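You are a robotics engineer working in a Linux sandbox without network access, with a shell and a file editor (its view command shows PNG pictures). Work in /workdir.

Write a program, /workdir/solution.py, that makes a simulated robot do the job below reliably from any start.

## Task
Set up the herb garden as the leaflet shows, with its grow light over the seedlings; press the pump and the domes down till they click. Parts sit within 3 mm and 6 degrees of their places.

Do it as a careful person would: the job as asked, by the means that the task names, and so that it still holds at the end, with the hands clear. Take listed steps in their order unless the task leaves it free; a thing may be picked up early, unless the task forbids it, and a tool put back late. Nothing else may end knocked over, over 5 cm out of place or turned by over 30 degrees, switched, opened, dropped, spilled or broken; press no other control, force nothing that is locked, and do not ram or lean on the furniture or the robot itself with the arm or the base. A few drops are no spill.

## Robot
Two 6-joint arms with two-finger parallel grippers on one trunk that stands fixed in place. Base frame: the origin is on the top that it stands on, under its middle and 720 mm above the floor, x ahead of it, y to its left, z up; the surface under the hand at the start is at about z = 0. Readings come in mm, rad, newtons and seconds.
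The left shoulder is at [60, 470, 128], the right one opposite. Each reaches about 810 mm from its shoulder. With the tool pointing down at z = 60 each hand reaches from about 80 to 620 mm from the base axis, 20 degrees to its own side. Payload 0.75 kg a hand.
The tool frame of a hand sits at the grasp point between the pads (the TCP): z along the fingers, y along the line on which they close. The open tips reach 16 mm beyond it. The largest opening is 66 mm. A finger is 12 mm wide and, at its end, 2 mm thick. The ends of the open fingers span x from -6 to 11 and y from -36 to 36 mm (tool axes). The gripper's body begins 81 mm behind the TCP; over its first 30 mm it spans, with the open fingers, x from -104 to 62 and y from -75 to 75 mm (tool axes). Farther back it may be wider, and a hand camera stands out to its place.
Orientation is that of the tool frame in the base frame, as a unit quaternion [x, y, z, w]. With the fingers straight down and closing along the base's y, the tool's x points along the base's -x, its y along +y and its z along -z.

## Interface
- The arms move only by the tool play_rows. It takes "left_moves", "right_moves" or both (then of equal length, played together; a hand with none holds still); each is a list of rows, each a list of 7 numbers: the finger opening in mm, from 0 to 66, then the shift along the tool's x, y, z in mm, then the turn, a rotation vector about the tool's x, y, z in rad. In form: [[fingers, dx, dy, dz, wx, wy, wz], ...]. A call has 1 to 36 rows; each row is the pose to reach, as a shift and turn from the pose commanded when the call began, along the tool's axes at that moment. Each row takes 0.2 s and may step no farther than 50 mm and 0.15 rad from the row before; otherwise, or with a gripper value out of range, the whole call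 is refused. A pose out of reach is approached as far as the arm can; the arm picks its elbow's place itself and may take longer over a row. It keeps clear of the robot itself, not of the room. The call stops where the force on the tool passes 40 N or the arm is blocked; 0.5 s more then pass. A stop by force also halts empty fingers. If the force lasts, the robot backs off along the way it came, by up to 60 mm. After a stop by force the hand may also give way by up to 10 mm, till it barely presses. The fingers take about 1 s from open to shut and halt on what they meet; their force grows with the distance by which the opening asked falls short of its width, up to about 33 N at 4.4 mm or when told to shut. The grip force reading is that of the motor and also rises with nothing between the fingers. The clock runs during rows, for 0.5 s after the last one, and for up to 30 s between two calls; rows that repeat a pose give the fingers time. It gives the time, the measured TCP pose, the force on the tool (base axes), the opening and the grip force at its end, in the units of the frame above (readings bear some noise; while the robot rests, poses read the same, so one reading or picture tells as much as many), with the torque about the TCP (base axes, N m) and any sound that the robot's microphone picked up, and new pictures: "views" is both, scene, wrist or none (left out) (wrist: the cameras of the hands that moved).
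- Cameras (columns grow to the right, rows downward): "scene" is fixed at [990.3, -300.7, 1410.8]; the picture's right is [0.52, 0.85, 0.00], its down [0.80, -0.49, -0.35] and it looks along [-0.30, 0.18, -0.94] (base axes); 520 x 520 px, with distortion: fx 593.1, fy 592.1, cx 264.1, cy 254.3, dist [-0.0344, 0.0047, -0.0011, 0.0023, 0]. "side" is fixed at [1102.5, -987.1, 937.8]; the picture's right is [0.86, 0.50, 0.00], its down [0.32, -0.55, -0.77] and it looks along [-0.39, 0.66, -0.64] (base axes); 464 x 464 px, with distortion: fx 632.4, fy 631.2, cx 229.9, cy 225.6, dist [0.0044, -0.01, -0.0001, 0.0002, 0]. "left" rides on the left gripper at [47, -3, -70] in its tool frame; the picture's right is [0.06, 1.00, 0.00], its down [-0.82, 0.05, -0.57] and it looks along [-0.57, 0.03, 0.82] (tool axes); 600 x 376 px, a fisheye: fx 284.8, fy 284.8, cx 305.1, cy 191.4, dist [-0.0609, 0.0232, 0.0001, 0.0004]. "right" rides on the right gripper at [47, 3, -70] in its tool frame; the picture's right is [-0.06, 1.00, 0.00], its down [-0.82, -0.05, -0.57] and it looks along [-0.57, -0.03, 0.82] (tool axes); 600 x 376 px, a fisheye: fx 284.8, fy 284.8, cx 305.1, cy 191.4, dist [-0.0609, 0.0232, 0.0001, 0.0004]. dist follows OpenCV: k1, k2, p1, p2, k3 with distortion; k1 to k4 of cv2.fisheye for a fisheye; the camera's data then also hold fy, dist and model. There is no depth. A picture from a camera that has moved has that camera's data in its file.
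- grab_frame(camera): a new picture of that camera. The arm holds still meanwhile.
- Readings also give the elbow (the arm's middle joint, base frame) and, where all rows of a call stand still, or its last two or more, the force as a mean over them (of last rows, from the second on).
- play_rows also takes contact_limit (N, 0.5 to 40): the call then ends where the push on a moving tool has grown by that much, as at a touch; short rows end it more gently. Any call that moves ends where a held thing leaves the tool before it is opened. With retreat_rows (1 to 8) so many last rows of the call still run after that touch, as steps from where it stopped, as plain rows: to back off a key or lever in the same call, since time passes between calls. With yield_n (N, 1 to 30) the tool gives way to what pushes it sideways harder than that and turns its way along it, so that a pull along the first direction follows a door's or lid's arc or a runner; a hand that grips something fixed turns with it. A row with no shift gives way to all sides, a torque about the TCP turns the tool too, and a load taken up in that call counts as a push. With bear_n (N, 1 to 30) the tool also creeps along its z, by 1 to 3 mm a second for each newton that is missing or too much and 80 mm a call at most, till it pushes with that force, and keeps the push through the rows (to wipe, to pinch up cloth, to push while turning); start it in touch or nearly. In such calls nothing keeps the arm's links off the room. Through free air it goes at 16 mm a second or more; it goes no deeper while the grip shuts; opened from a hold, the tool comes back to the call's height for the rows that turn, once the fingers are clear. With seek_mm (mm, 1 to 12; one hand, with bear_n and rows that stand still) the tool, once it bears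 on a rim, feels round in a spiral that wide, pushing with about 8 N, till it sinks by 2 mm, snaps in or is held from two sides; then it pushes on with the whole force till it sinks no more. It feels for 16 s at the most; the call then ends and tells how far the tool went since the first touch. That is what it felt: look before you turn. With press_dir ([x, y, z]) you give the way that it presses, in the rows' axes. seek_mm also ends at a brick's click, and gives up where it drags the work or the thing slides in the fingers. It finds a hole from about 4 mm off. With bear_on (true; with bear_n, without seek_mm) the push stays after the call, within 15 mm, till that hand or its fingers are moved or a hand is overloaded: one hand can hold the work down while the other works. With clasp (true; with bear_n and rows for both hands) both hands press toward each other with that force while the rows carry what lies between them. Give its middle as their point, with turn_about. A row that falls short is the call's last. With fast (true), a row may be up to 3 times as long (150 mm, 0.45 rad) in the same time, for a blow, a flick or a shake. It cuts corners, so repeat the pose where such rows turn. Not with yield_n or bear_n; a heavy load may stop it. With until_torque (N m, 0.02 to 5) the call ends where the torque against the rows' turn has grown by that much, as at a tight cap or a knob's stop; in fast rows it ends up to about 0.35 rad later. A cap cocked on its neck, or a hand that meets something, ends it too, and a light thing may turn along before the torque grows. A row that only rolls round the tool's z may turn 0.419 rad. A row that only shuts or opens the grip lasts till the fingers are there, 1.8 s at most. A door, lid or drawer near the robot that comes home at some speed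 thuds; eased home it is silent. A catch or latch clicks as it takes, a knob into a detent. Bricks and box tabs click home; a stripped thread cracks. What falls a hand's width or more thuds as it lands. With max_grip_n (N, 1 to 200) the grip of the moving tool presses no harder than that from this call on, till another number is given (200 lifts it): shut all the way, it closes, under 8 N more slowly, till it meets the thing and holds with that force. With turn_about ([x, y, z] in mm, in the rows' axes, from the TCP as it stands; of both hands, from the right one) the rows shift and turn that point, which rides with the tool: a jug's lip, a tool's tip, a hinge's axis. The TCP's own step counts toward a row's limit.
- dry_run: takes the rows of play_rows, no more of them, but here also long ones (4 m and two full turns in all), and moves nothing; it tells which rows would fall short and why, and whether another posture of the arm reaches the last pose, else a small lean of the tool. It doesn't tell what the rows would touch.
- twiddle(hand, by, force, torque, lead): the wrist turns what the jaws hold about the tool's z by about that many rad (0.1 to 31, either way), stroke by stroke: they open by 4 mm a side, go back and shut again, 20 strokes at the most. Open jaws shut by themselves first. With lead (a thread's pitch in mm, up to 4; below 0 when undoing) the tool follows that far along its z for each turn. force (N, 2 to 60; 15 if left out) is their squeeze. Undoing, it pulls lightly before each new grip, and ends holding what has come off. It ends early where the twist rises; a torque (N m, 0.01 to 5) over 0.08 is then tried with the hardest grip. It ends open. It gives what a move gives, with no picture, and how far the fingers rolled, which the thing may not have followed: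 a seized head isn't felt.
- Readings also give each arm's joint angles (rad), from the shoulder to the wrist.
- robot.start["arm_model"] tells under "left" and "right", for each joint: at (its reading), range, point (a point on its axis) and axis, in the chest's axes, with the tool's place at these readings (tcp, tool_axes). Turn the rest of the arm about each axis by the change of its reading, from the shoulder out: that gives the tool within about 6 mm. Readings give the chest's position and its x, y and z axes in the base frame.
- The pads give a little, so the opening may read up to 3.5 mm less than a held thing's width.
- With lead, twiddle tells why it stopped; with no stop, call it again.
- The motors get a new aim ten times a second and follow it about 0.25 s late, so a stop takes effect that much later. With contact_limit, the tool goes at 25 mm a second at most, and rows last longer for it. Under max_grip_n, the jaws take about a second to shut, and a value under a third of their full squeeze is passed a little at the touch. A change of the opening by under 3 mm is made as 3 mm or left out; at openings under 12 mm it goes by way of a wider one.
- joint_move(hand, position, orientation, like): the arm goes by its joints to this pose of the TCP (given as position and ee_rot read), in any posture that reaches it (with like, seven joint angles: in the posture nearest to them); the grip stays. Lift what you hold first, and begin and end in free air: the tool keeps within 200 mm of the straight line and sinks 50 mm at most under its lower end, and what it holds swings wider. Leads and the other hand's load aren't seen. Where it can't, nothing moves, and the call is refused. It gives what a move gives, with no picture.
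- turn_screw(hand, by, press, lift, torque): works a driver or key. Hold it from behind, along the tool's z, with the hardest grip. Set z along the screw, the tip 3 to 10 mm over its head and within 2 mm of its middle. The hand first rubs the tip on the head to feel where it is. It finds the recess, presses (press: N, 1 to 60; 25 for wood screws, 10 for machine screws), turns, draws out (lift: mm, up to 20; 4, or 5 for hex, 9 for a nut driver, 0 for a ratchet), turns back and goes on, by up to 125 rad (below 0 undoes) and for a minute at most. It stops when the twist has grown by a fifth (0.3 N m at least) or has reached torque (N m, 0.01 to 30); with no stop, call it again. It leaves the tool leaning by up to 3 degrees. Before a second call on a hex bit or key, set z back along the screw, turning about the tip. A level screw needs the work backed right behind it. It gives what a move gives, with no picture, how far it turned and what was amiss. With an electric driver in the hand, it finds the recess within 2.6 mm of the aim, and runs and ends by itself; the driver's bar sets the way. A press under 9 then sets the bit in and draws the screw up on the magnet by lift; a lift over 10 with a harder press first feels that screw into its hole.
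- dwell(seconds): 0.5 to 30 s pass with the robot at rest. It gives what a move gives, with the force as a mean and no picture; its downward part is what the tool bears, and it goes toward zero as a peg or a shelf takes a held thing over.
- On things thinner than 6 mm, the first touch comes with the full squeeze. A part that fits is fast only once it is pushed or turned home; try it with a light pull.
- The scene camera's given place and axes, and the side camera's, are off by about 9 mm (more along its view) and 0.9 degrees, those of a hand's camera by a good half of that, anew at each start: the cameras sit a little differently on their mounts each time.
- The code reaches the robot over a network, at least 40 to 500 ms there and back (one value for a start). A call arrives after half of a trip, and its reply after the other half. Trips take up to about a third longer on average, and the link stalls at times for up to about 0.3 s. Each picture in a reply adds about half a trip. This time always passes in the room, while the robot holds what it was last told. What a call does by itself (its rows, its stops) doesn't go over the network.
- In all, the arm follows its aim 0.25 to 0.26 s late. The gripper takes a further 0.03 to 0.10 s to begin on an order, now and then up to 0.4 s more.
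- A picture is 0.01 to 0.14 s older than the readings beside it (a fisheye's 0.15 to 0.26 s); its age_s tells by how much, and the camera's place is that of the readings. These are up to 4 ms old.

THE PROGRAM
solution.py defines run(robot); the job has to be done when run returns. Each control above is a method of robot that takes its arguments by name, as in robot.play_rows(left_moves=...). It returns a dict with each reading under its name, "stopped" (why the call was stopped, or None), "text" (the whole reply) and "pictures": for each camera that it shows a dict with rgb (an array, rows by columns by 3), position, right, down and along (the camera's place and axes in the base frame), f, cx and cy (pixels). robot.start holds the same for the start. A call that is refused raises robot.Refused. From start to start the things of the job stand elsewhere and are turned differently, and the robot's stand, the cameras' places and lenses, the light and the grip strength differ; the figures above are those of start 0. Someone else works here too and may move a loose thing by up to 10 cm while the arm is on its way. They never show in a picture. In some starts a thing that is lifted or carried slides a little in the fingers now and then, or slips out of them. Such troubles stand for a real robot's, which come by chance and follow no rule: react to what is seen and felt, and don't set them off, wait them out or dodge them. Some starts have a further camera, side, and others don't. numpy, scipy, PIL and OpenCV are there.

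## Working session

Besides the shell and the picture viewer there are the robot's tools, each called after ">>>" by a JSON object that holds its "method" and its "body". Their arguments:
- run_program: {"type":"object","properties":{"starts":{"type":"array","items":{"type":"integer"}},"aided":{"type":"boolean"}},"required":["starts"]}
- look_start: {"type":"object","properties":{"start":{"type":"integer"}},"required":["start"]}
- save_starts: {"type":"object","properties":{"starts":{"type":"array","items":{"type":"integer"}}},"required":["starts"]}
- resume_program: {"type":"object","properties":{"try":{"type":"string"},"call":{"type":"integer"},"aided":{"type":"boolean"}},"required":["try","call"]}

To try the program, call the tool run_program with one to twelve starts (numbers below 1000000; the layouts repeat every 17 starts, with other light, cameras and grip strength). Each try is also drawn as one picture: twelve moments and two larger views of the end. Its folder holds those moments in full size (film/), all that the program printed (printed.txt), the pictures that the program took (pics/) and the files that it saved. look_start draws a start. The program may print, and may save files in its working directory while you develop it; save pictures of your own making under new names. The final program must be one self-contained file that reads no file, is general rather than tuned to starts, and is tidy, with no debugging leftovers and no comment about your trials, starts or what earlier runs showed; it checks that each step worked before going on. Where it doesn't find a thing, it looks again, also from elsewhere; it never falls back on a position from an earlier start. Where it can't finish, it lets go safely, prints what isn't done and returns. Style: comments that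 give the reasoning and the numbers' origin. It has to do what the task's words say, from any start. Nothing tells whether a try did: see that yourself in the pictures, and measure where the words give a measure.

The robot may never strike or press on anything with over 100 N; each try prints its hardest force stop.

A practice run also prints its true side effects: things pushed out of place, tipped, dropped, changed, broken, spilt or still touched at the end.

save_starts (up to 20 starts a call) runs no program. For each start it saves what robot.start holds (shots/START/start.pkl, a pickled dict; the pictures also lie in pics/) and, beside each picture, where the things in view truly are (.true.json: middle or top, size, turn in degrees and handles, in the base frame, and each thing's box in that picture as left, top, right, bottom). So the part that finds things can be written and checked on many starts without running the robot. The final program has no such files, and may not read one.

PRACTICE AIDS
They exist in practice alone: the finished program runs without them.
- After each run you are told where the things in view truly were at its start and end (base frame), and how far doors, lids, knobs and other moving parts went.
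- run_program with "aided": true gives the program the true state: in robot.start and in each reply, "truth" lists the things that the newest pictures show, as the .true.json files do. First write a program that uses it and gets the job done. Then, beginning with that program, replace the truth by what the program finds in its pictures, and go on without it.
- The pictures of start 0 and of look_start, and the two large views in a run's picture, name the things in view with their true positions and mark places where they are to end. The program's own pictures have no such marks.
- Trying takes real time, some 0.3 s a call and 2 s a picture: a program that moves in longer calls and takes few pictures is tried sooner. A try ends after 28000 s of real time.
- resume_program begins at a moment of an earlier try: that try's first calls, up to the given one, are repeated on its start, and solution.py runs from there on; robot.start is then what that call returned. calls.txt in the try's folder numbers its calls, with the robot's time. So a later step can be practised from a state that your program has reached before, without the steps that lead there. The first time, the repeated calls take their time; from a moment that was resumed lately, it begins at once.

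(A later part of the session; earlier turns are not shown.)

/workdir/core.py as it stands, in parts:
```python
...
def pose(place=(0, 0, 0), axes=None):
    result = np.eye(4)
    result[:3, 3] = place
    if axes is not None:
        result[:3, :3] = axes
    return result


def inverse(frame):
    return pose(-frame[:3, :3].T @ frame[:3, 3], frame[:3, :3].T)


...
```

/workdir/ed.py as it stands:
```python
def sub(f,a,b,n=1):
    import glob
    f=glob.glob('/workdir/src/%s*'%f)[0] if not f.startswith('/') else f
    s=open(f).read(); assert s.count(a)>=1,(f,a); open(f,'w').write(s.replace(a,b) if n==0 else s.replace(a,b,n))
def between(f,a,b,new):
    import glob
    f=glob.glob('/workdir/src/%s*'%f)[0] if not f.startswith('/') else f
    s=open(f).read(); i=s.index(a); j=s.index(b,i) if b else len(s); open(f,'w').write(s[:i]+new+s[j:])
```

>>> {"method": "run_program", "body": {"starts": [1,3,4,7,8,10,11,12,13,15,16], "aided": true}}

```text
start 1: the simulator could not run this start; take another

start 3: the simulator could not run this start; take another

start 4: the program ran to its end; ended at 1404 s after 754 calls; force stops 0; side effects: hg dome0 is still touched; picture: runs/013_start4/film.png
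truly, at the start (base frame, mm): herb garden tank middle [476.0, 80.0, 43.0], turned 93.0 degrees; level float middle [571.0, -187.0, 61.0], turned 95.0 degrees; garden deck middle [413.0, -370.0, 20.0], turned -83.0 degrees; net pot middle [574.0, -364.0, 36.0], turned 36.0 degrees; basil seedling middle [589.0, 496.0, 46.0], turned -84.0 degrees; net pot middle [430.0, -152.0, 36.0], turned -17.0 degrees; basil seedling middle [293.0, 337.0, 19.0], turned 103.0 degrees; net pot middle [508.0, -122.0, 36.0], turned -79.0 degrees; basil seedling middle [611.0, 411.0, 46.0], turned -142.0 degrees; grow light middle [462.0, 397.0, 17.0], turned 101.0 degrees; water pump middle [579.0, -287.0, 24.0], turned 95.0 degrees; seedling dome middle [477.0, 351.0, 39.0], turned 101.0 degrees; seedling dome middle [419.0, 415.0, 39.0], turned 101.0 degrees; seedling dome middle [449.0, 497.0, 39.0], turned 101.0 degrees; seedling board middle [473.0, 399.0, 4.0], turned 101.0 degrees; herb garden leaflet middle [176.0, -28.0, 133.0], turned 89.0 degrees
truly, at the end (base frame, mm): herb garden tank middle [476.0, 80.0, 43.0], turned 93.0 degrees; level float middle [502.0, 199.0, 59.0], turned -113.0 degrees; garden deck middle [476.0, 94.0, 87.0], turned 93.0 degrees; net pot middle [481.0, 25.0, 68.0], turned 115.0 degrees; basil seedling middle [474.0, 161.0, 82.0], turned 101.0 degrees; net pot middle [476.0, 94.0, 68.0], turned 57.0 degrees; basil seedling middle [481.0, 24.0, 82.0], turned -74.0 degrees; net pot middle [472.0, 161.0, 68.0], turned 19.0 degrees; basil seedling middle [477.0, 95.0, 82.0], turned 177.0 degrees; grow light middle [462.0, 397.0, 17.0], turned 101.0 degrees; water pump middle [475.0, 94.0, 22.0], turned 93.0 degrees; seedling dome middle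 [476.0, 349.0, 64.0], turned 46.0 degrees; seedling dome middle [419.0, 415.0, 39.0], turned 101.0 degrees; seedling dome middle [449.0, 497.0, 39.0], turned 101.0 degrees; seedling board middle [473.0, 399.0, 4.0], turned 101.0 degrees; deck board middle [467.0, -246.0, 8.0], turned 95.0 degrees
END MemoryError((278035855252,), dtype('float64'))
['floa 137', 'pump 134', 'deck 160', 'pot 123', 'pot 85', 'pot 68', 'seed 91', 'seed 72', 'seed 65', 'dome FAIL']

start 7: the program ran to its end; ended at 882 s after 479 calls; force stops 0; side effects: none; picture: runs/013_start7/film.png
truly, at the start (base frame, mm): herb garden tank middle [472.0, 88.0, 43.0], turned 99.0 degrees; level float middle [569.0, -202.0, 61.0], turned 90.0 degrees; garden deck middle [320.0, -321.0, 23.0], turned 40.0 degrees; net pot middle [556.0, -363.0, 36.0], turned 108.0 degrees; basil seedling middle [547.0, 338.0, 46.0], turned 88.0 degrees; net pot middle [497.0, -252.0, 36.0], turned 90.0 degrees; basil seedling middle [650.0, 408.0, 19.0], turned -82.0 degrees; net pot middle [519.0, -132.0, 36.0], turned 163.0 degrees; basil seedling middle [615.0, 489.0, 46.0], turned 124.0 degrees; grow light middle [462.0, 390.0, 17.0], turned 88.0 degrees; water pump middle [563.0, -251.0, 24.0], turned -48.0 degrees; seedling dome middle [467.0, 342.0, 39.0], turned 88.0 degrees; seedling dome middle [424.0, 417.0, 39.0], turned 88.0 degrees; seedling dome middle [633.0, 293.0, 35.0], turned 70.0 degrees; herb garden leaflet middle [166.0, 136.0, 133.0], turned 92.0 degrees; seedling board middle [473.0, 390.0, 4.0], turned 88.0 degrees
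truly, at the end (base frame, mm): herb garden tank middle [471.0, 89.0, 43.0], turned 99.0 degrees; level float middle [485.0, 208.0, 59.0], turned 129.0 degrees; garden deck middle [344.0, -205.0, 24.0], turned -134.0 degrees; net pot middle [556.0, -363.0, 36.0], turned 108.0 degrees; basil seedling middle [547.0, 338.0, 46.0], turned 88.0 degrees; net pot middle [497.0, -252.0, 36.0], turned 90.0 degrees; basil seedling middle [650.0, 408.0, 19.0], turned -82.0 degrees; net pot middle [520.0, -132.0, 36.0], turned 163.0 degrees; basil seedling middle [615.0, 489.0, 46.0], turned 124.0 degrees; grow light middle [462.0, 390.0, 17.0], turned 88.0 degrees; water pump middle [469.0, 102.0, 22.0], turned -81.0 degrees; seedling dome middle [467.0, 342.0, 39.0], turned 88.0 degrees; seedling dome middle [424.0, 417.0, 39.0], turned 88.0 degrees; seedling dome middle [633.0, 293.0, 35.0], turned 70.0 degrees; seedling board middle [473.0, 390.0, 4.0], turned 88.0 degrees; deck board middle [461.0, -252.0, 8.0], turned 90.0 degrees
END Trouble('the deck could not be put in')
['floa 132', 'pump 115', 'deck FAIL']

start 8: the program did not end by itself; ended at 1652 s after 787 calls; force stops 0; side effects: none; picture: runs/013_start8/film.png
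truly, at the start (base frame, mm): herb garden tank middle [469.0, 93.0, 43.0], turned 94.0 degrees; level float middle [573.0, -192.0, 61.0], turned 89.0 degrees; garden deck middle [330.0, -286.0, 23.0], turned -75.0 degrees; net pot middle [570.0, -429.0, 23.0], turned 4.0 degrees; basil seedling middle [646.0, 249.0, 19.0], turned 61.0 degrees; net pot middle [492.0, -216.0, 36.0], turned -91.0 degrees; basil seedling middle [660.0, 435.0, 19.0], turned 91.0 degrees; net pot middle [553.0, -54.0, 23.0], turned 39.0 degrees; basil seedling middle [652.0, 355.0, 19.0], turned -105.0 degrees; grow light middle [464.0, 389.0, 17.0], turned 90.0 degrees; water pump middle [490.0, -302.0, 24.0], turned -57.0 degrees; seedling dome middle [470.0, 342.0, 39.0], turned 90.0 degrees; seedling dome middle [425.0, 416.0, 39.0], turned 90.0 degrees; seedling dome middle [470.0, 490.0, 39.0], turned 90.0 degrees; herb garden leaflet middle [169.0, 108.0, 133.0], turned 92.0 degrees; deck board middle [464.0, -240.0, 8.0], turned 89.0 degrees
truly, at the end (base frame, mm): herb garden tank middle [469.0, 93.0, 43.0], turned 94.0 degrees; level float middle [495.0, 211.0, 59.0], turned -28.0 degrees; garden deck middle [468.0, 107.0, 87.0], turned 94.0 degrees; net pot middle [469.0, 106.0, 68.0], turned 156.0 degrees; basil seedling middle [474.0, 37.0, 82.0], turned 99.0 degrees; net pot middle [474.0, 38.0, 68.0], turned -143.0 degrees; basil seedling middle [462.0, 175.0, 82.0], turned -29.0 degrees; net pot middle [463.0, 176.0, 68.0], turned 29.0 degrees; basil seedling middle [470.0, 107.0, 82.0], turned -103.0 degrees; grow light middle [464.0, 389.0, 17.0], turned 90.0 degrees; water pump middle [468.0, 107.0, 22.0], turned -86.0 degrees; seedling dome middle [474.0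, 38.0, 114.0], turned 79.0 degrees; seedling dome middle [469.0, 106.0, 114.0], turned 65.0 degrees; seedling dome middle [463.0, 176.0, 114.0], turned -12.0 degrees; herb garden leaflet middle [169.0, 108.0, 133.0], turned 92.0 degrees; deck board middle [464.0, -240.0, 8.0], turned 89.0 degrees

start 10: the simulator could not run this start; take another

start 11: the program ran to its end; ended at 1368 s after 704 calls; force stops 0; side effects: hg dome2 is still touched; picture: runs/013_start11/film.png
truly, at the start (base frame, mm): herb garden tank middle [500.0, 18.0, 43.0], turned 96.0 degrees; level float middle [575.0, -248.0, 61.0], turned 102.0 degrees; garden deck middle [406.0, -335.0, 26.0], turned 102.0 degrees; net pot middle [638.0, -476.0, 23.0], turned -123.0 degrees; basil seedling middle [632.0, 247.0, 38.0], turned 121.0 degrees; net pot middle [563.0, -329.0, 36.0], turned 176.0 degrees; basil seedling middle [543.0, 334.0, 46.0], turned 90.0 degrees; net pot middle [492.0, -232.0, 36.0], turned -118.0 degrees; basil seedling middle [543.0, 406.0, 46.0], turned 90.0 degrees; grow light middle [457.0, 311.0, 17.0], turned 90.0 degrees; water pump middle [562.0, -186.0, 24.0], turned -49.0 degrees; seedling dome middle [623.0, 374.0, 36.0], turned 42.0 degrees; seedling dome middle [418.0, 337.0, 39.0], turned 90.0 degrees; seedling dome middle [463.0, 411.0, 39.0], turned 90.0 degrees; herb garden leaflet middle [163.0, 63.0, 133.0], turned 92.0 degrees; seedling board middle [468.0, 311.0, 4.0], turned 90.0 degrees
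truly, at the end (base frame, mm): herb garden tank middle [500.0, 18.0, 43.0], turned 96.0 degrees; level float middle [521.0, 138.0, 59.0], turned 158.0 degrees; garden deck middle [499.0, 32.0, 87.0], turned 96.0 degrees; net pot middle [492.0, 100.0, 68.0], turned 5.0 degrees; basil seedling middle [504.0, -35.0, 82.0], turned 46.0 degrees; net pot middle [504.0, -35.0, 68.0], turned -162.0 degrees; basil seedling middle [499.0, 31.0, 82.0], turned 65.0 degrees; net pot middle [499.0, 33.0, 68.0], turned -2.0 degrees; basil seedling middle [491.0, 101.0, 82.0], turned 66.0 degrees; grow light middle [457.0, 311.0, 17.0], turned 90.0 degrees; water pump middle [499.0, 32.0, 22.0], turned -84.0 degrees; seedling dome middle [499.0, 33.0, 114.0], turned 3.0 degrees; seedling dome middle [504.0, -35.0, 114.0], turned -128.0 degrees; seedling dome middle [498.0, 101.0, 162.0], turned 54.0 degrees; herb garden leaflet middle [163.0, 63.0, 133.0], turned 92.0 degrees; seedling board middle [468.0, 311.0, 4.0], turned 90.0 degrees
END ValueError('Non-positive determinant (left-handed or null coordinate frame) in rotation matrix 0: [[
['floa 152', 'pump 144', 'deck 164', 'pot 74', 'pot 74', 'pot 72', 'seed 89', 'seed 71', 'seed 72', 'dome 94', 'dome 96']

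start 12: the simulator could not run this start; take another

start 13: the program did not end by itself; ended at 1542 s after 748 calls; force stops 0; side effects: hg lamp is still touched; picture: runs/013_start13/film.png
truly, at the start (base frame, mm): herb garden tank middle [497.0, 36.0, 43.0], turned 93.0 degrees; level float middle [602.0, -220.0, 61.0], turned 93.0 degrees; garden deck middle [375.0, -331.0, 23.0], turned -49.0 degrees; net pot middle [582.0, -458.0, 23.0], turned -9.0 degrees; basil seedling middle [660.0, 318.0, 19.0], turned 71.0 degrees; net pot middle [620.0, -149.0, 36.0], turned -30.0 degrees; basil seedling middle [550.0, 362.0, 46.0], turned 90.0 degrees; net pot middle [544.0, -210.0, 36.0], turned -163.0 degrees; basil seedling middle [631.0, 216.0, 38.0], turned -149.0 degrees; grow light middle [464.0, 339.0, 17.0], turned 90.0 degrees; water pump middle [577.0, -312.0, 24.0], turned 117.0 degrees; seedling dome middle [470.0, 292.0, 39.0], turned 90.0 degrees; seedling dome middle [425.0, 366.0, 39.0], turned 90.0 degrees; seedling dome middle [470.0, 440.0, 39.0], turned 90.0 degrees; herb garden leaflet middle [170.0, 94.0, 133.0], turned 94.0 degrees; seedling board middle [475.0, 340.0, 4.0], turned 90.0 degrees
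truly, at the end (base frame, mm): herb garden tank middle [497.0, 37.0, 43.0], turned 93.0 degrees; level float middle [524.0, 155.0, 59.0], turned 157.0 degrees; garden deck middle [495.0, 52.0, 87.0], turned 93.0 degrees; net pot middle [490.0, 119.0, 68.0], turned 93.0 degrees; basil seedling middle [498.0, -16.0, 82.0], turned 48.0 degrees; net pot middle [494.0, 52.0, 68.0], turned -11.0 degrees; basil seedling middle [490.0, 118.0, 82.0], turned 71.0 degrees; net pot middle [498.0, -15.0, 68.0], turned -115.0 degrees; basil seedling middle [495.0, 52.0, 82.0], turned -164.0 degrees; grow light middle [464.0, 340.0, 44.0], turned 90.0 degrees; water pump middle [496.0, 51.0, 22.0], turned -87.0 degrees; seedling dome middle [498.0, -15.0, 114.0], turned 168.0 degrees; seedling dome middle [494.0, 52.0, 114.0], turned -87.0 degrees; seedling dome middle [490.0, 119.0, 114.0], turned 65.0 degrees; seedling board middle [475.0, 340.0, 4.0], turned 90.0 degrees; herb garden leaflet middle [170.0, 94.0, 133.0], turned 94.0 degrees

start 15: the program ran to its end; ended at 831 s after 371 calls; force stops 0; side effects: none; picture: runs/013_start15/film.png
truly, at the start (base frame, mm): herb garden tank middle [494.0, -20.0, 43.0], turned 101.0 degrees; level float middle [613.0, -288.0, 61.0], turned 86.0 degrees; garden deck middle [350.0, -373.0, 23.0], turned 170.0 degrees; net pot middle [396.0, -254.0, 36.0], turned -18.0 degrees; basil seedling middle [545.0, 302.0, 46.0], turned 99.0 degrees; net pot middle [614.0, -526.0, 23.0], turned 35.0 degrees; basil seedling middle [624.0, 334.0, 38.0], turned 32.0 degrees; net pot middle [593.0, -227.0, 36.0], turned 107.0 degrees; basil seedling middle [626.0, 410.0, 38.0], turned 35.0 degrees; grow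 light middle [452.0, 338.0, 17.0], turned 99.0 degrees; water pump middle [535.0, -366.0, 24.0], turned 174.0 degrees; seedling dome middle [466.0, 292.0, 39.0], turned 99.0 degrees; seedling dome middle [410.0, 358.0, 39.0], turned 99.0 degrees; seedling dome middle [442.0, 438.0, 39.0], turned 99.0 degrees; herb garden leaflet middle [180.0, -10.0, 133.0], turned 90.0 degrees; seedling board middle [463.0, 340.0, 4.0], turned 99.0 degrees
truly, at the end (base frame, mm): herb garden tank middle [517.0, -10.0, 43.0], turned 99.0 degrees; level float middle [523.0, 118.0, 59.0], turned 39.0 degrees; garden deck middle [426.0, -382.0, 39.0], turned 4.0 degrees; net pot middle [396.0, -254.0, 36.0], turned -18.0 degrees; basil seedling middle [545.0, 302.0, 46.0], turned 99.0 degrees; net pot middle [614.0, -526.0, 23.0], turned 35.0 degrees; basil seedling middle [624.0, 334.0, 38.0], turned 32.0 degrees; net pot middle [506.0, -379.0, 31.0], turned 73.0 degrees; basil seedling middle [626.0, 410.0, 38.0], turned 35.0 degrees; grow light middle [452.0, 338.0, 17.0], turned 99.0 degrees; water pump middle [515.0, 4.0, 22.0], turned -81.0 degrees; seedling dome middle [466.0, 292.0, 39.0], turned 99.0 degrees; seedling dome middle [410.0, 358.0, 39.0], turned 99.0 degrees; seedling dome middle [442.0, 438.0, 39.0], turned 99.0 degrees; herb garden leaflet middle [180.0, -10.0, 133.0], turned 90.0 degrees; seedling board middle [463.0, 340.0, 4.0], turned 99.0 degrees
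END Trouble('the deck could not be put in')
['floa 109', 'pump 79', 'deck FAIL']

start 16: the simulator could not run this start; take another
```

```bash
cd /workdir; ls runs | grep 013; free -m; for s in 1 3 10 12 16 8 13; do echo "== $s"; tail -2 runs/013_start$s/log.txt 2>/dev/null | cut -c1-160; done; dmesg 2>/dev/null | tail -3; for s in 4 11; do echo "== $s"; grep -B9 -m1 -E "Traceback|!!" runs/013_start$s/log.txt | cut -c1-220; tail -22 runs/013_start$s/log.txt | grep -E "File|Error" | cut -c1-150; done
```

```text
013_start1
013_start10
013_start11
013_start12
013_start13
013_start15
013_start16
013_start3
013_start4
013_start7
013_start8
               total        used        free      shared  buff/cache   available
Mem:            3984         319        3726          13         124        3664
Swap:              0           0           0
== 1
 674 1271   =sight off [ 85.1 -66.7  16.1] tilt [-0.3 -0.3  0.7] w 12.4 slip [ 0.7 -1.3  0. ]
WATCHDOG
== 3
 741 1443   =reached 11.8
 743 1455    fit#196 [743] tank 0.82[1.] d[ 0.6 -0.2  0.3] r[ 0.   0.  -0.1] | dome 0.58[0.7] d[-0.6  0.  -0.7] r[-0.   1.8 -0.2] | pot 0.01[0.3] d[1.2 0.  0. ]
== 10
 789 1408  enter L [ 0.  0. 83.] [[ 0.7  0.7  1.   0.7  1.  -2.6]] 12
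 791 1427    fit#198 [791] tank 0.84[1.] d[ 0.2 -0.1  0.2] r[0. 0. 0.] | dome 0.55[0.6] d[ 0.5  0.8 -0.2] r[ 1.  -0.7 -0. ] | pot 0.51[0.8] d[ 0.5 -0.1  0.2] r[
== 12
 691 1436 lift L light[461.9 279.   15.1] [[ 57.5 -11.5 205. ] ?]
 696 1451  fit#181 [694, 696] tank 0.80[0.9 0.8] d[-0.3  0.6  0.8] r[-0.1  0.1 -0.1]
== 16
 720 1365    =reached -1.3
 721 1367   =press_home True h -1.2
== 8
 784 1640 lift L light[467.6 388.2  17.8] [[ 57.5 -11.5 205. ] ?]
WATCHDOG
== 13
 746 1540  =grip opening 15.3 lean 0 camup 0.0 at [ 60.  -2. 205.]
WATCHDOG
== 4
 214  422 =plan [R [[-111.     2.5   23. ] 5.60] [[497.9  48.9 286.7] [[111.   -1.3  23.2] 5.60]]]
 214  422 lift R deck[ 408.  -373.2   21.1] [[-111.     2.5   23. ] 5.60]
 220  436   fit#36 [218, 220] deck 0.92[1.  0.9] d[-0.1 -0.3 -0.1] r[ 0.1 -0.1 -0.1]
 222  439   fit#37 [218, 220, 222] deck 0.94[0.9 0.9 1. ] d[-0.1 -0.1  0. ] r[0.1 0.  0. ]
 227  446  =grip opening 5.2 lean 4 camup -0.0 at [-111.    0.   13.]
 229  448  fit#38 [229] deck 0.94[1.] d[ 0.3  0.3 -0. ] r[ 0.3 -0.   0. ]
 229  448 hand_over R [497.9  48.9 286.7] [111.   -1.3  23.2] 5.60
 231  454  fit#39 [231] deck 0.88[0.9] d[ 4.1 -0.1 -0.5] r[ 1.7  5.4 13.8]
 236  464   fit#40 [234, 236] deck 0.95[1. 1.] d[-0.6  1.1  1.4] r[ 0.2 -1.   1. ]
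 236  464   !! grip Trouble("a place is out of the left arm's reach")
  File "solution.py", line 2104, in insert
  File "solution.py", line 1674, in go
  File "solution.py", line 1308, in route
  File "solution.py", line 1301, in rows
  File "solution.py", line 1338, in stretch
numpy._core._exceptions._ArrayMemoryError: Unable to allocate 2.02 TiB for an array with shape (278035855252,) and data type float64
== 11
 693 1352    fit#192 [693] tank 0.37[0.7] d[-0. -0. -0.] r[-0.  0. -0.]
 693 1352    fit#193 [692, 693] tank 0.80[1.  0.7] d[-0. -0. -0.] r[ 0. -0. -0.] | dome 0.68[0.8 0.7] d[ 0.5 -1.   0. ] r[-2.1 -1.2  0.1] | pot 0.00[1. 1.] d[ 0.6  0.2 -1.5] r[ 0. -0. -0.]
 693 1352   =sight off [-0.2 -2.5 19.3] tilt [-1.2 -0.3 -0.1] w 12.4 slip [-3.1  2.8  1.3]
 697 1358    fit#194 [697] tank 0.85[1.] d[ 0.2  0.2 -0. ] r[-0.  0.  0.] | dome 0.69[0.8] d[ 1.  -1.1 -0.3] r[-1.9 -1.8  0. ] | pot 0.00[1.] d[-0.   0.3 -0.5] r[-0.  0.  0.]
 698 1358    fit#195 [698] tank 0.31[0.6] d[-0.  0. -0.] r[0. 0. 0.]
 698 1358    fit#196 [697, 698] tank 0.80[1.  0.7] d[ 0. -0. -0.] r[-0.  0. -0.] | dome 0.70[0.8 0.7] d[-1.6  2.   0.5] r[3.6 3.  0. ] | pot 0.00[1. 1.] d[-1.6 -0.6  1.6] r[-0.  0. -0.]
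 698 1358   =sight off [-0.8  2.6 16.9] tilt [ 0.6  2.1 -0.1] w 12.4 slip [-4.4  4.6  1.4]
 702 1364    fit#197 [702] tank 0.85[1.] d[ 0.   0.2 -0. ] r[ 0. -0.  0.] | dome 0.66[0.8] d[ 0.4 -0.3 -0.3] r[-0.3 -0.3  0. ] | pot 0.00[1.] d[-0.5 -0.   0. ] r[ 0. -0.  0.]
 703 1364    fit#198 [703] tank 0.36[0.7] d[-0. -0.  0.] r[-0.  0.  0.]
 703 1364    !! sight ValueError('Non-positive determinant (left-handed or null coordinate frame) in rotation matrix 0: [[0.03 0.01 0.02]\n [0.01 0.   0.  ]\n [0.02 0.   0.01]].')
  File "solution.py", line 2065, in sight
  File "solution.py", line 2045, in adjust_to
  File "solution.py", line 985, in __init__
  File "solution.py", line 97, in twist_to
  File "solution.py", line 64, in turn_of
  File "scipy/spatial/transform/_rotation.pyx", line 1143, in scipy.spatial.transform._rotation.Rotation.from_matrix
ValueError: Non-positive determinant (left-handed or null coordinate frame) in rotation matrix 0: [[0.03 0.01 0.02]
```

```bash
cd /workdir && python3 - <<'E'
from ed import *
sub('10','''    return pose(-frame[:3, :3].T @ frame[:3, 3], frame[:3, :3].T)''','''    """Solved in full: with a mere transpose, rounding errors would triple whenever a pose is turned about itself."""
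    return np.linalg.inv(frame)''')
E
for s in 1 3 4 8 10 11 12 13 16; do echo "== $s: $(grep -E '####' runs/013_start$s/log.txt | awk '{printf "%s@%s ",substr($6,1,4),$2}')"; grep -E "TROUBLE" runs/013_start$s/log.txt | cut -c1-110; echo "   taps: $(awk '/####/{if(k)printf "%s:%d ",k,n; k=substr($6,1,4);n=0} / tap /{n++} END{printf "%s:%d",k,n}' runs/013_start$s/log.txt)"; done
```

```text
== 1: floa@151 pump@308 deck@443 pot@618 pot@753 pot@831 seed@899 seed@1052 seed@1115 dome@1176 
 486  948 TROUBLE stopped in row 4 (left hand): the held thing left the tool; the commanded pose is now the me
   taps: floa:1 pump:1 deck:3 pot:0 pot:0 pot:0 seed:0 seed:0 seed:0 dome:5
== 3: floa@160 pump@306 deck@483 pot@652 pot@782 pot@863 seed@935 seed@1026 seed@1091 dome@1163 dome@1249 dome@1342 
 156  341 TROUBLE the pump was not where it had been; trying again
   taps: floa:1 pump:2 deck:2 pot:0 pot:0 pot:0 seed:0 seed:0 seed:0 dome:1 dome:2 dome:3
== 4: floa@151 pump@288 deck@422 pot@582 pot@705 pot@790 seed@858 seed@949 seed@1021 dome@1086 dome@1375 
 236  464 TROUBLE a place is out of the left arm's reach; trying again
 640 1209 TROUBLE a place is out of the arm's reach; trying again
 641 1210 TROUBLE the dome can't go in as it is held; trying again
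 674 1272 TROUBLE a place is out of the left arm's reach; trying again
 675 1274 TROUBLE the dome can't go in as it is held; trying again
 702 1319 TROUBLE the dome can't go in as it is held; trying again
 728 1359 TROUBLE the dome can't go in as it is held; trying again
   taps: floa:1 pump:1 deck:2 pot:0 pot:0 pot:0 seed:0 seed:0 seed:0 dome:6 dome:0
== 8: floa@148 pump@308 deck@475 pot@640 pot@770 pot@854 seed@918 seed@1041 seed@1162 dome@1245 dome@1326 dome@1406 ligh@1640 
 163  346 TROUBLE the pump was not where it had been; trying again
   taps: floa:1 pump:2 deck:2 pot:0 pot:0 pot:0 seed:0 seed:0 seed:0 dome:2 dome:1 dome:1 ligh:0
== 10: floa@147 pump@278 deck@406 pot@600 pot@712 pot@791 seed@841 seed@915 seed@1024 dome@1078 dome@1347 
 641 1163 TROUBLE a place is out of the arm's reach; trying again
 642 1164 TROUBLE the dome can't go in as it is held; trying again
 669 1209 TROUBLE the dome can't go in as it is held; trying again
 695 1247 TROUBLE the dome can't go in as it is held; trying again
 722 1287 TROUBLE the dome can't go in as it is held; trying again
 751 1334 TROUBLE the dome can't go in as it is held; trying again
   taps: floa:1 pump:1 deck:2 pot:0 pot:0 pot:0 seed:0 seed:0 seed:0 dome:5 dome:0
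== 11: floa@160 pump@313 deck@457 pot@622 pot@696 pot@770 seed@842 seed@931 seed@1002 dome@1074 dome@1168 dome@1264 
   taps: floa:1 pump:1 deck:3 pot:0 pot:0 pot:0 seed:0 seed:0 seed:0 dome:1 dome:2 dome:4
== 12: floa@164 pump@312 deck@427 pot@606 pot@695 pot@779 seed@849 seed@995 seed@1076 dome@1149 dome@1252 dome@1348 ligh@1436 
   taps: floa:1 pump:1 deck:2 pot:0 pot:0 pot:0 seed:0 seed:0 seed:0 dome:1 dome:1 dome:2 ligh:0
== 13: floa@156 pump@311 deck@450 pot@594 pot@675 pot@735 seed@798 seed@925 seed@1008 dome@1073 dome@1155 dome@1268 ligh@1364 
   taps: floa:1 pump:1 deck:2 pot:0 pot:0 pot:0 seed:0 seed:0 seed:0 dome:1 dome:3 dome:2 ligh:0
== 16: floa@150 pump@253 deck@331 pot@447 pot@516 pot@586 seed@647 seed@776 seed@857 dome@956 dome@1068 dome@1149 ligh@1226 
 464  893 TROUBLE the seedling was not where it had been; trying again
   taps: floa:1 pump:1 deck:3 pot:0 pot:0 pot:0 seed:0 seed:0 seed:0 dome:5 dome:1 dome:1 ligh:1
```

```bash
cd /workdir && for s in 7 15; do echo "=== $s"; awk '/step 3/{f=1} f' runs/013_start$s/log.txt | grep -v -E "^ +File|^    [a-z~^]" | cut -c1-190 | grep -v "d\[ *-\?0\. \+-\?0\. \+-\?0\. *\] r" | head -64; done
```

```text
=== 7
 211  387 ######## step 3 deck cpu 27
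 211  387 =plan [R [[111.    2.5  23. ] 5.60] [[ 346.8 -210.6    7. ] None]]
 211  387 lift R deck[ 319.9 -322.8   26.6] [[111.    2.5  23. ] 5.60]
 217  402   fit#36 [215, 217] deck 0.89[0.9 0.9] d[ 1.2 -0.7  1. ] r[-0.   0.1 -0.1]
 219  407   fit#37 [215, 217, 219] deck 0.90[0.9 0.9 0.9] d[-0.7  0.8 -0.1] r[ 0.1 -0.2  0.2]
 224  414  =grip opening 5.2 lean 6 camup -0.0 at [111.   0.  13.]
 226  416  fit#38 [226] deck 0.90[1.] d[-1.5  2.  -1.1] r[ 0.7 -0.1 -0.3]
 226  416 set_down R [ 346.8 -210.6    7. ]
 229  426  fit#39 [229] deck 0.89[0.9] d[ -0.5  -0.  -10.3] r[-1.5  1.7  0.1]
 234  432  =lower False [-0.4  1.2 16.5]
 237  437 =plan [R [[-111.     4.1   26.1] 5.60] None]
 237  437 lift R deck[ 346.1 -208.7   22. ] [[-111.     4.1   26.1] 5.60]
 241  447  fit#40 [239, 241] tank 0.79[0.8 0.8] d[-3.6 -3.  -2.8] r[ 0. -0.  0.]
 246  456   fit#41 [244, 246] deck 0.83[0.8 0.9] d[ 0.7 -0.1  3.7] r[-3.  -4.2 -0.4]
 249  466   fit#42 [244, 246, 249] deck 0.88[0.9 0.9 0.9] d[-0.3  0.9  1. ] r[-0.1 -0.3  0. ]
 254  472  =grip opening 5.2 lean 25 camup -0.4 at [-111.    1.   16.]
 256  474  fit#43 [256] deck 0.80[0.9] d[-1.7  1.8  1.4] r[-0.1 -0.9 -0.9]
 256  474 insert R [ 0.  0. 76.]
 260  490  =watch 2
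 261  490   fit#44 [261] tank 0.70[0.9] d[1.3 2.5 0.1] r[ 0.  -0.   0.4] | deck 0.88[0.9] d[-1.5 -0.1 -0.4] r[ 0.  -0.2  0.8]
 264  495   fit#47 [261, 262, 264] tank 0.72[0.9 0.8 0.9] d[0.4 0.3 0. ] r[-0.   0.  -0.3] | deck 0.94[1. 1. 1.] d[-0.3 -0.2  0.2] r[-0.1  0.2  0.1]
 264  495  =sight off [-2.7  2.8 42.5] tilt [0.8 0.2 0.7] w 5.2 slip [ 0.5 -0.2  1.4]
 266  497   fit#48 [266] tank 0.69[1.] d[-0.5 -0.5  0. ] r[ 0.  -0.   0.3] | deck 0.87[0.9] d[ 0.1  0.1 -0.2] r[ 0.1 -0.2 -0. ]
 269  502   fit#51 [266, 267, 269] tank 0.81[0.9 1.  0.9] d[-0.1  0.1 -0.1] r[-0.  -0.  -0.1] | deck 0.92[0.9 0.9 0.9] d[-0.  -0.1  0.1] r[-0.   0.1  0.1]
 269  502  =sight off [-0.9  0.5 52.8] tilt [-0.3 -0.3  0.2] w 5.2 slip [ 0.6 -0.2  1.3]
 272  506  enter R [ 0.  0. 76.] [[-0.4  0.2  1.4 -0.5  1.2  1.7] [-1.2  0.3  1.6  1.1  1.2  0.3]] 35
 274  507    fit#52 [274] tank 0.70[0.9] d[ 0.1 -0.4  0.1] r[0.1 0.  0.1] | deck 0.88[1.] d[-0.   0.1 -0.2] r[-0.  -0.1 -0.2]
 277  512    fit#55 [274, 275, 277] tank 0.71[1.  0.7 1. ] d[0.2 0.4 0.2] r[-0.  -0.  -0.3] | deck 0.94[1.  1.  0.9] d[-0.1 -0.1  0.1] r[-0.1  0.2  0.1]
 277  512   =sight off [-0.1  1.  39.2] tilt [0.2 0.2 0.3] w 5.2 slip [ 0.4 -0.2  1.3]
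 282  519   tap [-0.3  1.   1. ]
 283  519     fit#56 [283] tank 0.73[1.] d[-0.7 -0.2 -0.4] r[0.1 0.  0.1] | deck 0.87[0.9] d[ 0.2  0.2 -0.2] r[ 0.1 -0.1 -0.1]
 286  524     fit#59 [283, 284, 286] tank 0.75[1.  1.  0.8] d[0.5 0.4 0.2] r[ 0.   0.  -0.3] | deck 0.94[0.9 0.9 1. ] d[-0.3 -0.2  0.1] r[-0.1  0.1  0.1]
 286  524    =sight off [ 0.8 -0.4 31.5] tilt [-0.  -0.1  0. ] w 5.2 slip [ 0.4 -0.2  1.3]
 286  524   =reached 31.8
 286  524  enter R [ 0.  0. 76.] [[-0.4  0.2  1.4 -0.5  1.2  1.7] [-1.2  0.3  1.6  1.1  1.2  0.3]] 9
 288  526    fit#60 [288] tank 0.71[0.9] d[0.3 0.1 0.1] r[-0.  -0.   0.5] | deck 0.88[1.] d[ 0.6  0.3 -0.3] r[-0.1 -0.1 -0.2]
 291  531    fit#63 [288, 289, 291] tank 0.74[0.9 0.9 1. ] d[0.5 0.2 0.2] r[ 0.   0.  -0.4] | deck 0.93[1.  1.  0.9] d[-0.1 -0.   0. ] r[ 0.  -0.   0.1]
 291  531   =sight off [ 0.9 -0.1 16. ] tilt [-0.2 -0.3 -0.2] w 5.2 slip [0.8 0.1 1.1]
 293  534   tap [1.7 1.1 4. ]
 294  534     fit#64 [294] tank 0.72[1.] d[-0.8 -0.5 -0.2] r[-0.   0.   0.2] | deck 0.90[1.] d[ 0.7 -0.1 -0.3] r[-0.1 -1.5 -0.4]
 297  540     fit#67 [294, 295, 297] tank 0.84[0.9 1.  0.9] d[0.1 0.3 0.7] r[-0.   0.  -0.5] | deck 0.93[1.  0.9 0.9] d[ 0.   0.1 -0.1] r[ 0.2 -0.   0.3]
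 297  540    =sight off [ 0.8 -3.6  7.3] tilt [-2.1  0.   0.2] w 5.2 slip [1.8 0.1 0.7]
 297  540   =reached 9.4
 299  541    fit#68 [299] tank 0.70[0.9] d[ 1.7 -0.7 -0.2] r[-0.  -0.   1.1] | deck 0.90[1.] d[0.  0.  0.1] r[-0.1  0.1 -0.2]
 302  546    fit#71 [299, 300, 302] tank 0.59[0.9 0.9 0.4] d[-0.   0.3 -0. ] r[-0.   0.  -0.1] | deck 0.93[1.  1.  0.9] d[-0.1 -0.1  0.1] r[ 0.  -0.   0.1]
 302  546   =sight off [ 0.8  1.2 20.8] tilt [-0.3 -0.2 -1. ] w 5.2 slip [1.7 0.  0.8]
 304  549   tap [1.2 1.2 5. ]
 305  549     fit#72 [305] tank 0.71[0.9] d[-1.6  0.1 -0.6] r[ 0.1  0.  -0.3] | deck 0.89[1.] d[-0.2 -0.1  0.1] r[-0.  -0.1  0.1]
 308  554     fit#75 [305, 306, 308] tank 0.82[0.9 0.9 0.9] d[-0.   0.5  0.7] r[-0.1  0.  -0.5] | deck 0.94[1.  0.9 1. ] d[-0.   0.1 -0.1] r[ 0.2 -0.1  0.2]
 308  554    =sight off [ 0.4 -2.7  9.8] tilt [-0.8 -0.5  1.1] w 5.2 slip [1.6 0.1 0.8]
 308  554   =reached 11.5
 310  556    fit#76 [310] tank 0.71[0.9] d[-0.   0.7 -0.8] r[ 0.1 -0.   0.5] | deck 0.89[1.] d[0.2 0.1 0. ] r[-0.1  0.  -0.3]
 313  560    fit#79 [310, 311, 313] tank 0.68[0.9 0.8 1. ] d[0.4 0.1 0.2] r[ 0.   0.  -0.3] | deck 0.92[1.  0.9 0.9] d[-0.1  0.   0. ] r[ 0.  -0.   0.2]
 313  560   =sight off [-0.8 -0.3 17.4] tilt [-0.3  0.  -0.3] w 5.2 slip [1.6 0.1 0.8]
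 316  564   tap [-0.  -1.3 -0.3]
 317  564     fit#80 [317] tank 0.58[0.8] d[-0.5 -1.8  0.2] r[-0.1  0.   0.2] | deck 0.88[1.] d[1.7 0.1 0.7] r[ 0.8 -6.7 -0.7]
 320  569     fit#83 [317, 318, 320] tank 0.78[0.7 0.9 1. ] d[-0.   0.2  0.1] r[-0.1 -0.  -0.4] | deck 0.91[1.  0.9 0.9] d[-0.1 -0.   0.1] r[0.3 0.1 0.4]
 320  569    =sight off [-0.2 -3.6  3.9] tilt [-6.8 -0.1 -0.3] w 5.2 slip [4.5 0.4 1.8]
 320  569   =reached 10.4
 322  572    fit#84 [322] tank 0.79[1.] d[-0.   1.1 -0.5] r[0.2 0.  0.4] | deck 0.88[1.] d[-0.1  0.  -0. ] r[-0.3 -0.1 -0.3]
 325  576    fit#87 [322, 323, 325] tank 0.81[1.  0.8 0.9] d[0.9 0.2 0.1] r[ 0.  -0.  -0.5] | deck 0.94[1.  1.  0.9] d[-0.2 -0.   0.1] r[ 0.1 -0.   0.2]
 325  576   =sight off [-0.8  0.3 14.1] tilt [-0.1  0.4 -0.1] w 5.2 slip [4.3 0.5 1.2]
 329  582   tap [1.3 1.3 3.4]
 330  582     fit#88 [330] tank 0.78[1.] d[-1.1 -0.  -0.2] r[0.  0.  0.4] | deck 0.84[0.9] d[ 0.8 -0.  -0.7] r[-0.4 -0.9 -0.5]
=== 15
 208  494 ######## step 3 deck cpu 41
 208  494 =plan [R [[-111.    -0.1   23.3] 5.60] None]
 208  494 lift R deck[ 354.2 -372.6   25.8] [[-111.    -0.1   23.3] 5.60]
 213  506   fit#28 [211, 213] deck 0.92[0.9 0.9] d[-0.1 -0.2 -0.1] r[ 0.4 -0.1  0.1]
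 215  511   fit#29 [211, 213, 215] deck 0.94[0.9 0.9 1. ] d[-0.1 -0.2  0.1] r[-0.  0. -0.]
 221  520  =grip opening 5.0 lean 21 camup -0.3 at [-111.   -0.   13.]
 223  522  fit#30 [223] deck 0.89[1.] d[-0.1  0.2  0.4] r[-0.1 -0.  -0.1]
 223  522 insert R [ 0.  0. 76.]
 226  537  =watch 2
 227  537   fit#31 [227] tank 0.81[1.] d[ 1.  -0.2  0.1] r[ 0.  -0.   0.2] | deck 0.87[0.9] d[ 0.2  0.  -0.7] r[-0.3 -0.1 -0.3]
 230  544   fit#34 [227, 228, 230] tank 0.79[0.9 0.7 0.9] d[-0.4  0.4  0.5] r[-0.1 -0.  -0.1] | deck 0.88[0.9 0.8 0.9] d[ 0.1  0.  -0.1] r[ 0.  -0.1  0. ]
 230  544  =sight off [-0.7 -2.6 54.6] tilt [-0.3 -0.2 -0.6] w 5.0 slip [ 0.6  0.2 -0.5]
 232  546   fit#35 [232] tank 0.82[1.] d[-0.3  0.  -0.7] r[ 0.1  0.  -0. ] | deck 0.89[1.] d[ 0.2 -0.  -0.1] r[-0.2  0.1 -0.2]
 235  553   fit#38 [232, 233, 235] tank 0.79[1.  1.  0.6] d[-0.3  0.1  0. ] r[-0.   0.   0.1] | deck 0.89[1.  0.9 0.9] d[ 0.1  0.  -0.1] r[ 0.  -0.1  0. ]
 235  553  =sight off [-1.  -1.2 44.8] tilt [ 0.   0.3 -0.4] w 5.2 slip [ 0.8  0.2 -0.6]
 237  557  enter R [ 0.  0. 76.] [[-0.8  0.4  1.3 -0.1  1.  -0.9] [-0.4  0.7  1.  -1.   1.3 -2.6]] 35
 239  558    fit#39 [239] tank 0.83[1.] d[ 0.5 -0.2 -0. ] r[ 0. -0. -0.] | deck 0.89[1.] d[-0.1 -0.   0.1] r[0.  0.1 0. ]
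 242  565    fit#42 [239, 240, 242] tank 0.76[1.  0.6 1. ] d[-0.7  0.2  0.2] r[-0.  -0.   0.1] | deck 0.90[0.9 0.9 0.9] d[ 0.1  0.  -0.1] r[ 0.  -0.2 -0. ]
 242  565   =sight off [-0.5 -0.1 38.1] tilt [-0.   0.  -0.2] w 5.2 slip [ 0.8  0.2 -0.6]
 245  570   tap [-0.7  0.4 -1.4]
 246  570     fit#43 [246] tank 0.83[1.] d[ 0.7 -0.2 -0.3] r[ 0.   0.  -0.2] | deck 0.90[1.] d[-0.1  0.1 -0.1] r[-0.   0.2  0. ]
 249  576     fit#46 [246, 247, 249] tank 0.80[1.  1.  0.8] d[-0.6  0.3  0.2] r[-0.   0.   0.1] | deck 0.91[1.  0.9 0.9] d[ 0.  -0.1  0. ] r[-0. -0. -0.]
 249  576    =sight off [ 0.4  0.8 29. ] tilt [ 0.2 -0.2  0.1] w 5.2 slip [ 0.8  0.2 -0.6]
 249  576   =reached 29.6
 249  576  enter R [ 0.  0. 76.] [[-0.8  0.4  1.3 -0.1  1.  -0.9] [-0.4  0.7  1.  -1.   1.3 -2.6]] 9
 251  579    fit#47 [251] tank 0.81[1.] d[ 0.5 -0.3 -0.1] r[ 0.   0.  -0.1] | deck 0.88[1.] d[ 0.1  0.1 -0.1] r[-0.   0.1 -0. ]
 254  586    fit#50 [251, 252, 254] tank 0.88[1.  0.9 1. ] d[0.8 0.4 0.3] r[-0.1  0.  -0.4] | deck 0.90[0.9 0.9 0.9] d[-0.2 -0.2  0.2] r[0.  0.  0.1]
 254  586   =sight off [ 0.8  1.7 12.3] tilt [-0.  -0.1  0.8] w 5.2 slip [ 0.7  0.1 -0.6]
 259  593   tap [0.6 0.6 1.9]
 260  593     fit#51 [260] tank 0.81[1.] d[-0.6 -0.3 -0.3] r[ 0.1 -0.   0.5] | deck 0.90[1.] d[0.2 0.1 0.2] r[ 0.6 -2.6 -0.1]
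 263  600    =sight off [ 0.9 -2.4  6.7] tilt [-2.8 -0.2 -0.6] w 5.2 slip [ 1.4  0.3 -0.3]
 263  600   =reached 9.6
 265  602    fit#55 [265] tank 0.80[1.] d[-0.2  0.1  0. ] r[-0.   0.  -0.1] | deck 0.90[1.] d[-0.   0.  -0.1] r[ 0.  -0.2 -0. ]
 268  609   =sight off [-0.  -0.4 16.6] tilt [-0.4 -0.2 -0. ] w 5.2 slip [ 1.4  0.4 -0.5]
 269  612   tap [-0.4 -0.5  2.1]
 270  612     fit#59 [270] tank 0.81[1.] d[ 0.3 -0.1 -0.3] r[-0.   0.   0.1] | deck 0.90[1.] d[-0.2 -0.1  0.5] r[0.2 0.  0.1]
 273  618     fit#62 [270, 271, 273] tank 0.88[1. 1. 1.] d[-0.3  0.2  0.1] r[-0. -0. -0.] | deck 0.90[1.  0.9 0.9] d[ 0.  -0.1  0. ] r[ 0.  -0.1  0. ]
 273  618    =sight off [-0.5  0.5  7. ] tilt [-0.1 -0.3 -0.1] w 5.0 slip [1.2 0.3 0. ]
 273  618   =reached 7.8
 275  620    fit#63 [275] tank 0.81[1.] d[ 0.1  0.2 -0.2] r[0. 0. 0.] | deck 0.90[1.] d[ 0.   0.1 -0.4] r[-0.2 -0.1 -0.1]
 278  627    fit#66 [275, 276, 278] tank 0.86[1. 1. 1.] d[1.  0.2 0.1] r[-0.1  0.  -0.4] | deck 0.91[1.  0.9 0.9] d[-0.1 -0.1  0.1] r[ 0.  -0.   0.1]
 278  627   =sight off [-0.7  1.7 13.1] tilt [-0.2  0.1  0.3] w 5.2 slip [ 1.2  0.3 -0.3]
 281  632   tap [ 0.4 -0.1  0.3]
 282  632     fit#67 [282] tank 0.76[0.9] d[-0.8 -0.6  0. ] r[ 0.  -0.   0.4] | deck 0.90[1.] d[0.2 0.  0.2] r[ 0.9 -4.6 -0.1]
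 285  639     fit#70 [282, 283, 285] tank 0.86[0.9 1.  0.9] d[-0.5 -0.   0. ] r[-0.  -0.   0.1] | deck 0.91[1.  0.9 0.9] d[0.1 0.  0. ] r[0.  0.1 0. ]
 285  639    =sight off [ 0.2 -3.4  5. ] tilt [-4.8 -0.3 -0.7] w 5.2 slip [ 2.2  0.5 -0. ]
 285  639   =reached 10.1
 287  642    fit#71 [287] tank 0.81[1.] d[ 0.6 -0.3 -0. ] r[ 0.   0.  -0.1] | deck 0.87[0.9] d[ 0.   0.1 -0.3] r[-0.2 -0.1 -0.1]
 290  648   =sight off [-0.7 -1.3 17. ] tilt [-0.2 -0.2 -0. ] w 5.2 slip [ 2.3  0.5 -0.5]
 291  651   tap [0.9 0.3 1.7]
 292  651     fit#75 [292] tank 0.81[1.] d[ 0.4 -0.2 -0.4] r[0. 0. 0.] | deck 0.91[1.] d[0.2 0.1 0.2] r[ 0.5 -2.4 -0.1]
 295  658    =sight off [ 0.4 -3.   6.8] tilt [-2.7 -0.3 -0.2] w 5.2 slip [ 3.   0.7 -0.3]
 295  658   =reached 9.8
 297  660    fit#79 [297] tank 0.81[1.] d[ 0.2  0.1 -0. ] r[-0.  0. -0.] | deck 0.91[1.] d[-0.2 -0.1 -0.1] r[-0.1 -0.1  0. ]
 300  667    fit#82 [297, 298, 300] tank 0.89[1. 1. 1.] d[-0.5  0.1  0. ] r[-0.  -0.   0.1] | deck 0.90[1.  0.9 0.9] d[ 0.1 -0.1  0. ] r[ 0. -0. -0.]
 300  667   =sight off [ 0.   0.4 20. ] tilt [-0.5 -0.3 -0.1] w 5.2 slip [ 2.8  0.6 -0.5]
 302  670   tap [ 0.  -0.8 -2.8]
 303  670     fit#83 [303] tank 0.82[1.] d[ 0.3 -0.  -0.3] r[ 0.   0.  -0.1] | deck 0.91[1.] d[-0.1 -0.  -0.1] r[-0.1  0.2  0. ]
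 304  670     fit#84 [304] tank 0.84[0.9] d[-0.   0.   0.1] r[0. 0. 0.]
 306  677     fit#85 [306] tank 0.84[0.9] d[-0.1  0.1  0.3] r[ 0.  0. -0.]
 306  677     fit#86 [303, 304, 306] tank 0.90[0.9 0.9 0.9] d[-0.2 -0.1 -0.3] r[-0.  0. -0.] | deck 0.92[1.  0.9 0.9] d[ 0.1 -0.3  0. ] r[0.1 0.  0. ]
 306  677    =sight off [-0.6  1.4  1.8] tilt [ 0.3 -0.   0.1] w 5.2 slip [ 2.7  0.3 -0.6]
 306  677   =reached 3.0
 307  679    =lower False [ 0.8 -0.6  4.4]
```

```bash
cd /workdir && awk '$1>=306 && $1<400' runs/013_start15/log.txt | grep -v "fit#" | cut -c1-170 | head -24; echo; awk '$1>=329 && $1<500' runs/013_start7/log.txt | grep -v "fit#" | cut -c1-150 | head -50
```

```text
 306  677    =sight off [-0.6  1.4  1.8] tilt [ 0.3 -0.   0.1] w 5.2 slip [ 2.7  0.3 -0.6]
 306  677   =reached 3.0
 307  679    =lower False [ 0.8 -0.6  4.4]
 311  686     =sight off [11.8  3.6 11.6] tilt [ 0.3 -2.   0.3] w 5.2 slip [ 1.1  3.9 -0. ]
 311  686    =reached 20.3
 312  688   =press_home False h 19.9
 317  696   =sight off [17.9 14.3 18.5] tilt [7.  6.3 5.6] w 5.2 slip [-8.1 24.4  8.6]
 321  704   !! enter Trouble("something is in the hand's way")
 322  706  !! insert Trouble("something is in the hand's way")
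 322  706 TROUBLE something is in the hand's way; trying again
 322  706 recover deck[523.6  27.6 138.5] False
 323  707 insert R [ 0.  0. 76.]
 323  707  !! insert Misfit("the deck can't go in as it is held")
 323  707 TROUBLE the deck can't go in as it is held; trying again
 323  707 recover deck[527.4  26.  137.4] True
 325  714  set_down R
 336  744   =lower False [-1.7  0.3  8.2]
 339  748 =plan None
 339  748 draw_tank
 347  770   find_again tank[517.6 -31.5  17.6]
 356  792    search tank [522. -10.  46.] 0.69 up 1.00
 356  792   !! grip Trouble('the tank was not where it had been')
 356  792  !! draw_tank Trouble('the tank was not where it had been')
 356  792 TROUBLE the tank was not where it had been; trying again

 329  582   tap [1.3 1.3 3.4]
 333  586    =sight off [ 0.5 -4.6  5.9] tilt [-2.6 -0.   0.1] w 5.5 slip [5.6 0.8 0.2]
 333  586   =reached 8.3
 338  593   =sight off [ 1.8  1.4 20.6] tilt [-1.1 -0.1 -1.4] w 5.2 slip [5.8 0.5 0.4]
 342  599   tap [-0.1  0.6  6. ]
 346  604    =sight off [-0.9  0.5 11. ] tilt [-0.1 -0.5  2. ] w 5.2 slip [4.7 0.4 0.5]
 346  604   =reached 12.3
 351  610   =sight off [-2.4 -7.  15.9] tilt [ 0.8 -1.   0.4] w 5.2 slip [3.8 0.4 1.2]
 351  610   !! enter Unreachable("a place is out of the arm's reach")
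 352  612  !! insert Unreachable("a place is out of the arm's reach")
 352  612 TROUBLE a place is out of the arm's reach; trying again
 352  612 recover deck[474.6 101.2 143.3] False
 353  613 insert R [ 0.  0. 76.]
 353  613  !! insert Misfit("the deck can't go in as it is held")
 353  613 TROUBLE the deck can't go in as it is held; trying again
 353  613 recover deck[474.8 101.3 149. ] True
 355  616  set_down R
 364  631   =lower False [0.6 1.5 5.3]
 367  635 =plan [R [[-111.     2.5   23. ] 5.60] [[471.   47.3 346.1] [[111.    1.1  23.3] 5.60]]]
 367  635 lift R deck[ 345.5 -204.1   18.9] [[-111.     2.5   23. ] 5.60]
 374  653  find_again tank[473.9  89.5  45.1]
 383  674   search tank [476.  85.  49.] 0.72 up 1.00
 383  674  !! lift Trouble('the tank was not where it had been')
 383  674 TROUBLE the tank was not where it had been; trying again
 383  674 recover deck[ 345.5 -204.1   18.9] False
 383  674 =plan [R [[-111.     8.4   23.6] 5.60] None]
 383  674 lift R deck[ 345.5 -204.1   18.9] [[-111.     8.4   23.6] 5.60]
 391  697  find_again tank[485.2  78.1  56.4]
 401  720   search tank [476.  87.  49.] 0.71 up 1.00
 401  720  !! lift Trouble('the tank was not where it had been')
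 401  720 TROUBLE the tank was not where it had been; trying again
 401  720 recover deck[ 345.5 -204.1   18.9] False
 401  720 =plan [R [[-111.    -5.8   21.4] 5.60] [[385.2 124.9 358.9] [[111.   -0.1  23.3] 5.60]]]
 401  720 lift R deck[ 345.5 -204.1   18.9] [[-111.    -5.8   21.4] 5.60]
 408  738  find_again tank[503.5  69.6  65.6]
 417  763   search tank None
 425  778   search tank None
 479  882   search tank [477.  86.  50.] 0.65 up 1.00
 479  882  !! lift Trouble('the tank was not where it had been')
 479  882 TROUBLE the tank was not where it had been; trying again
 479  882 cpu 58.310651199
```

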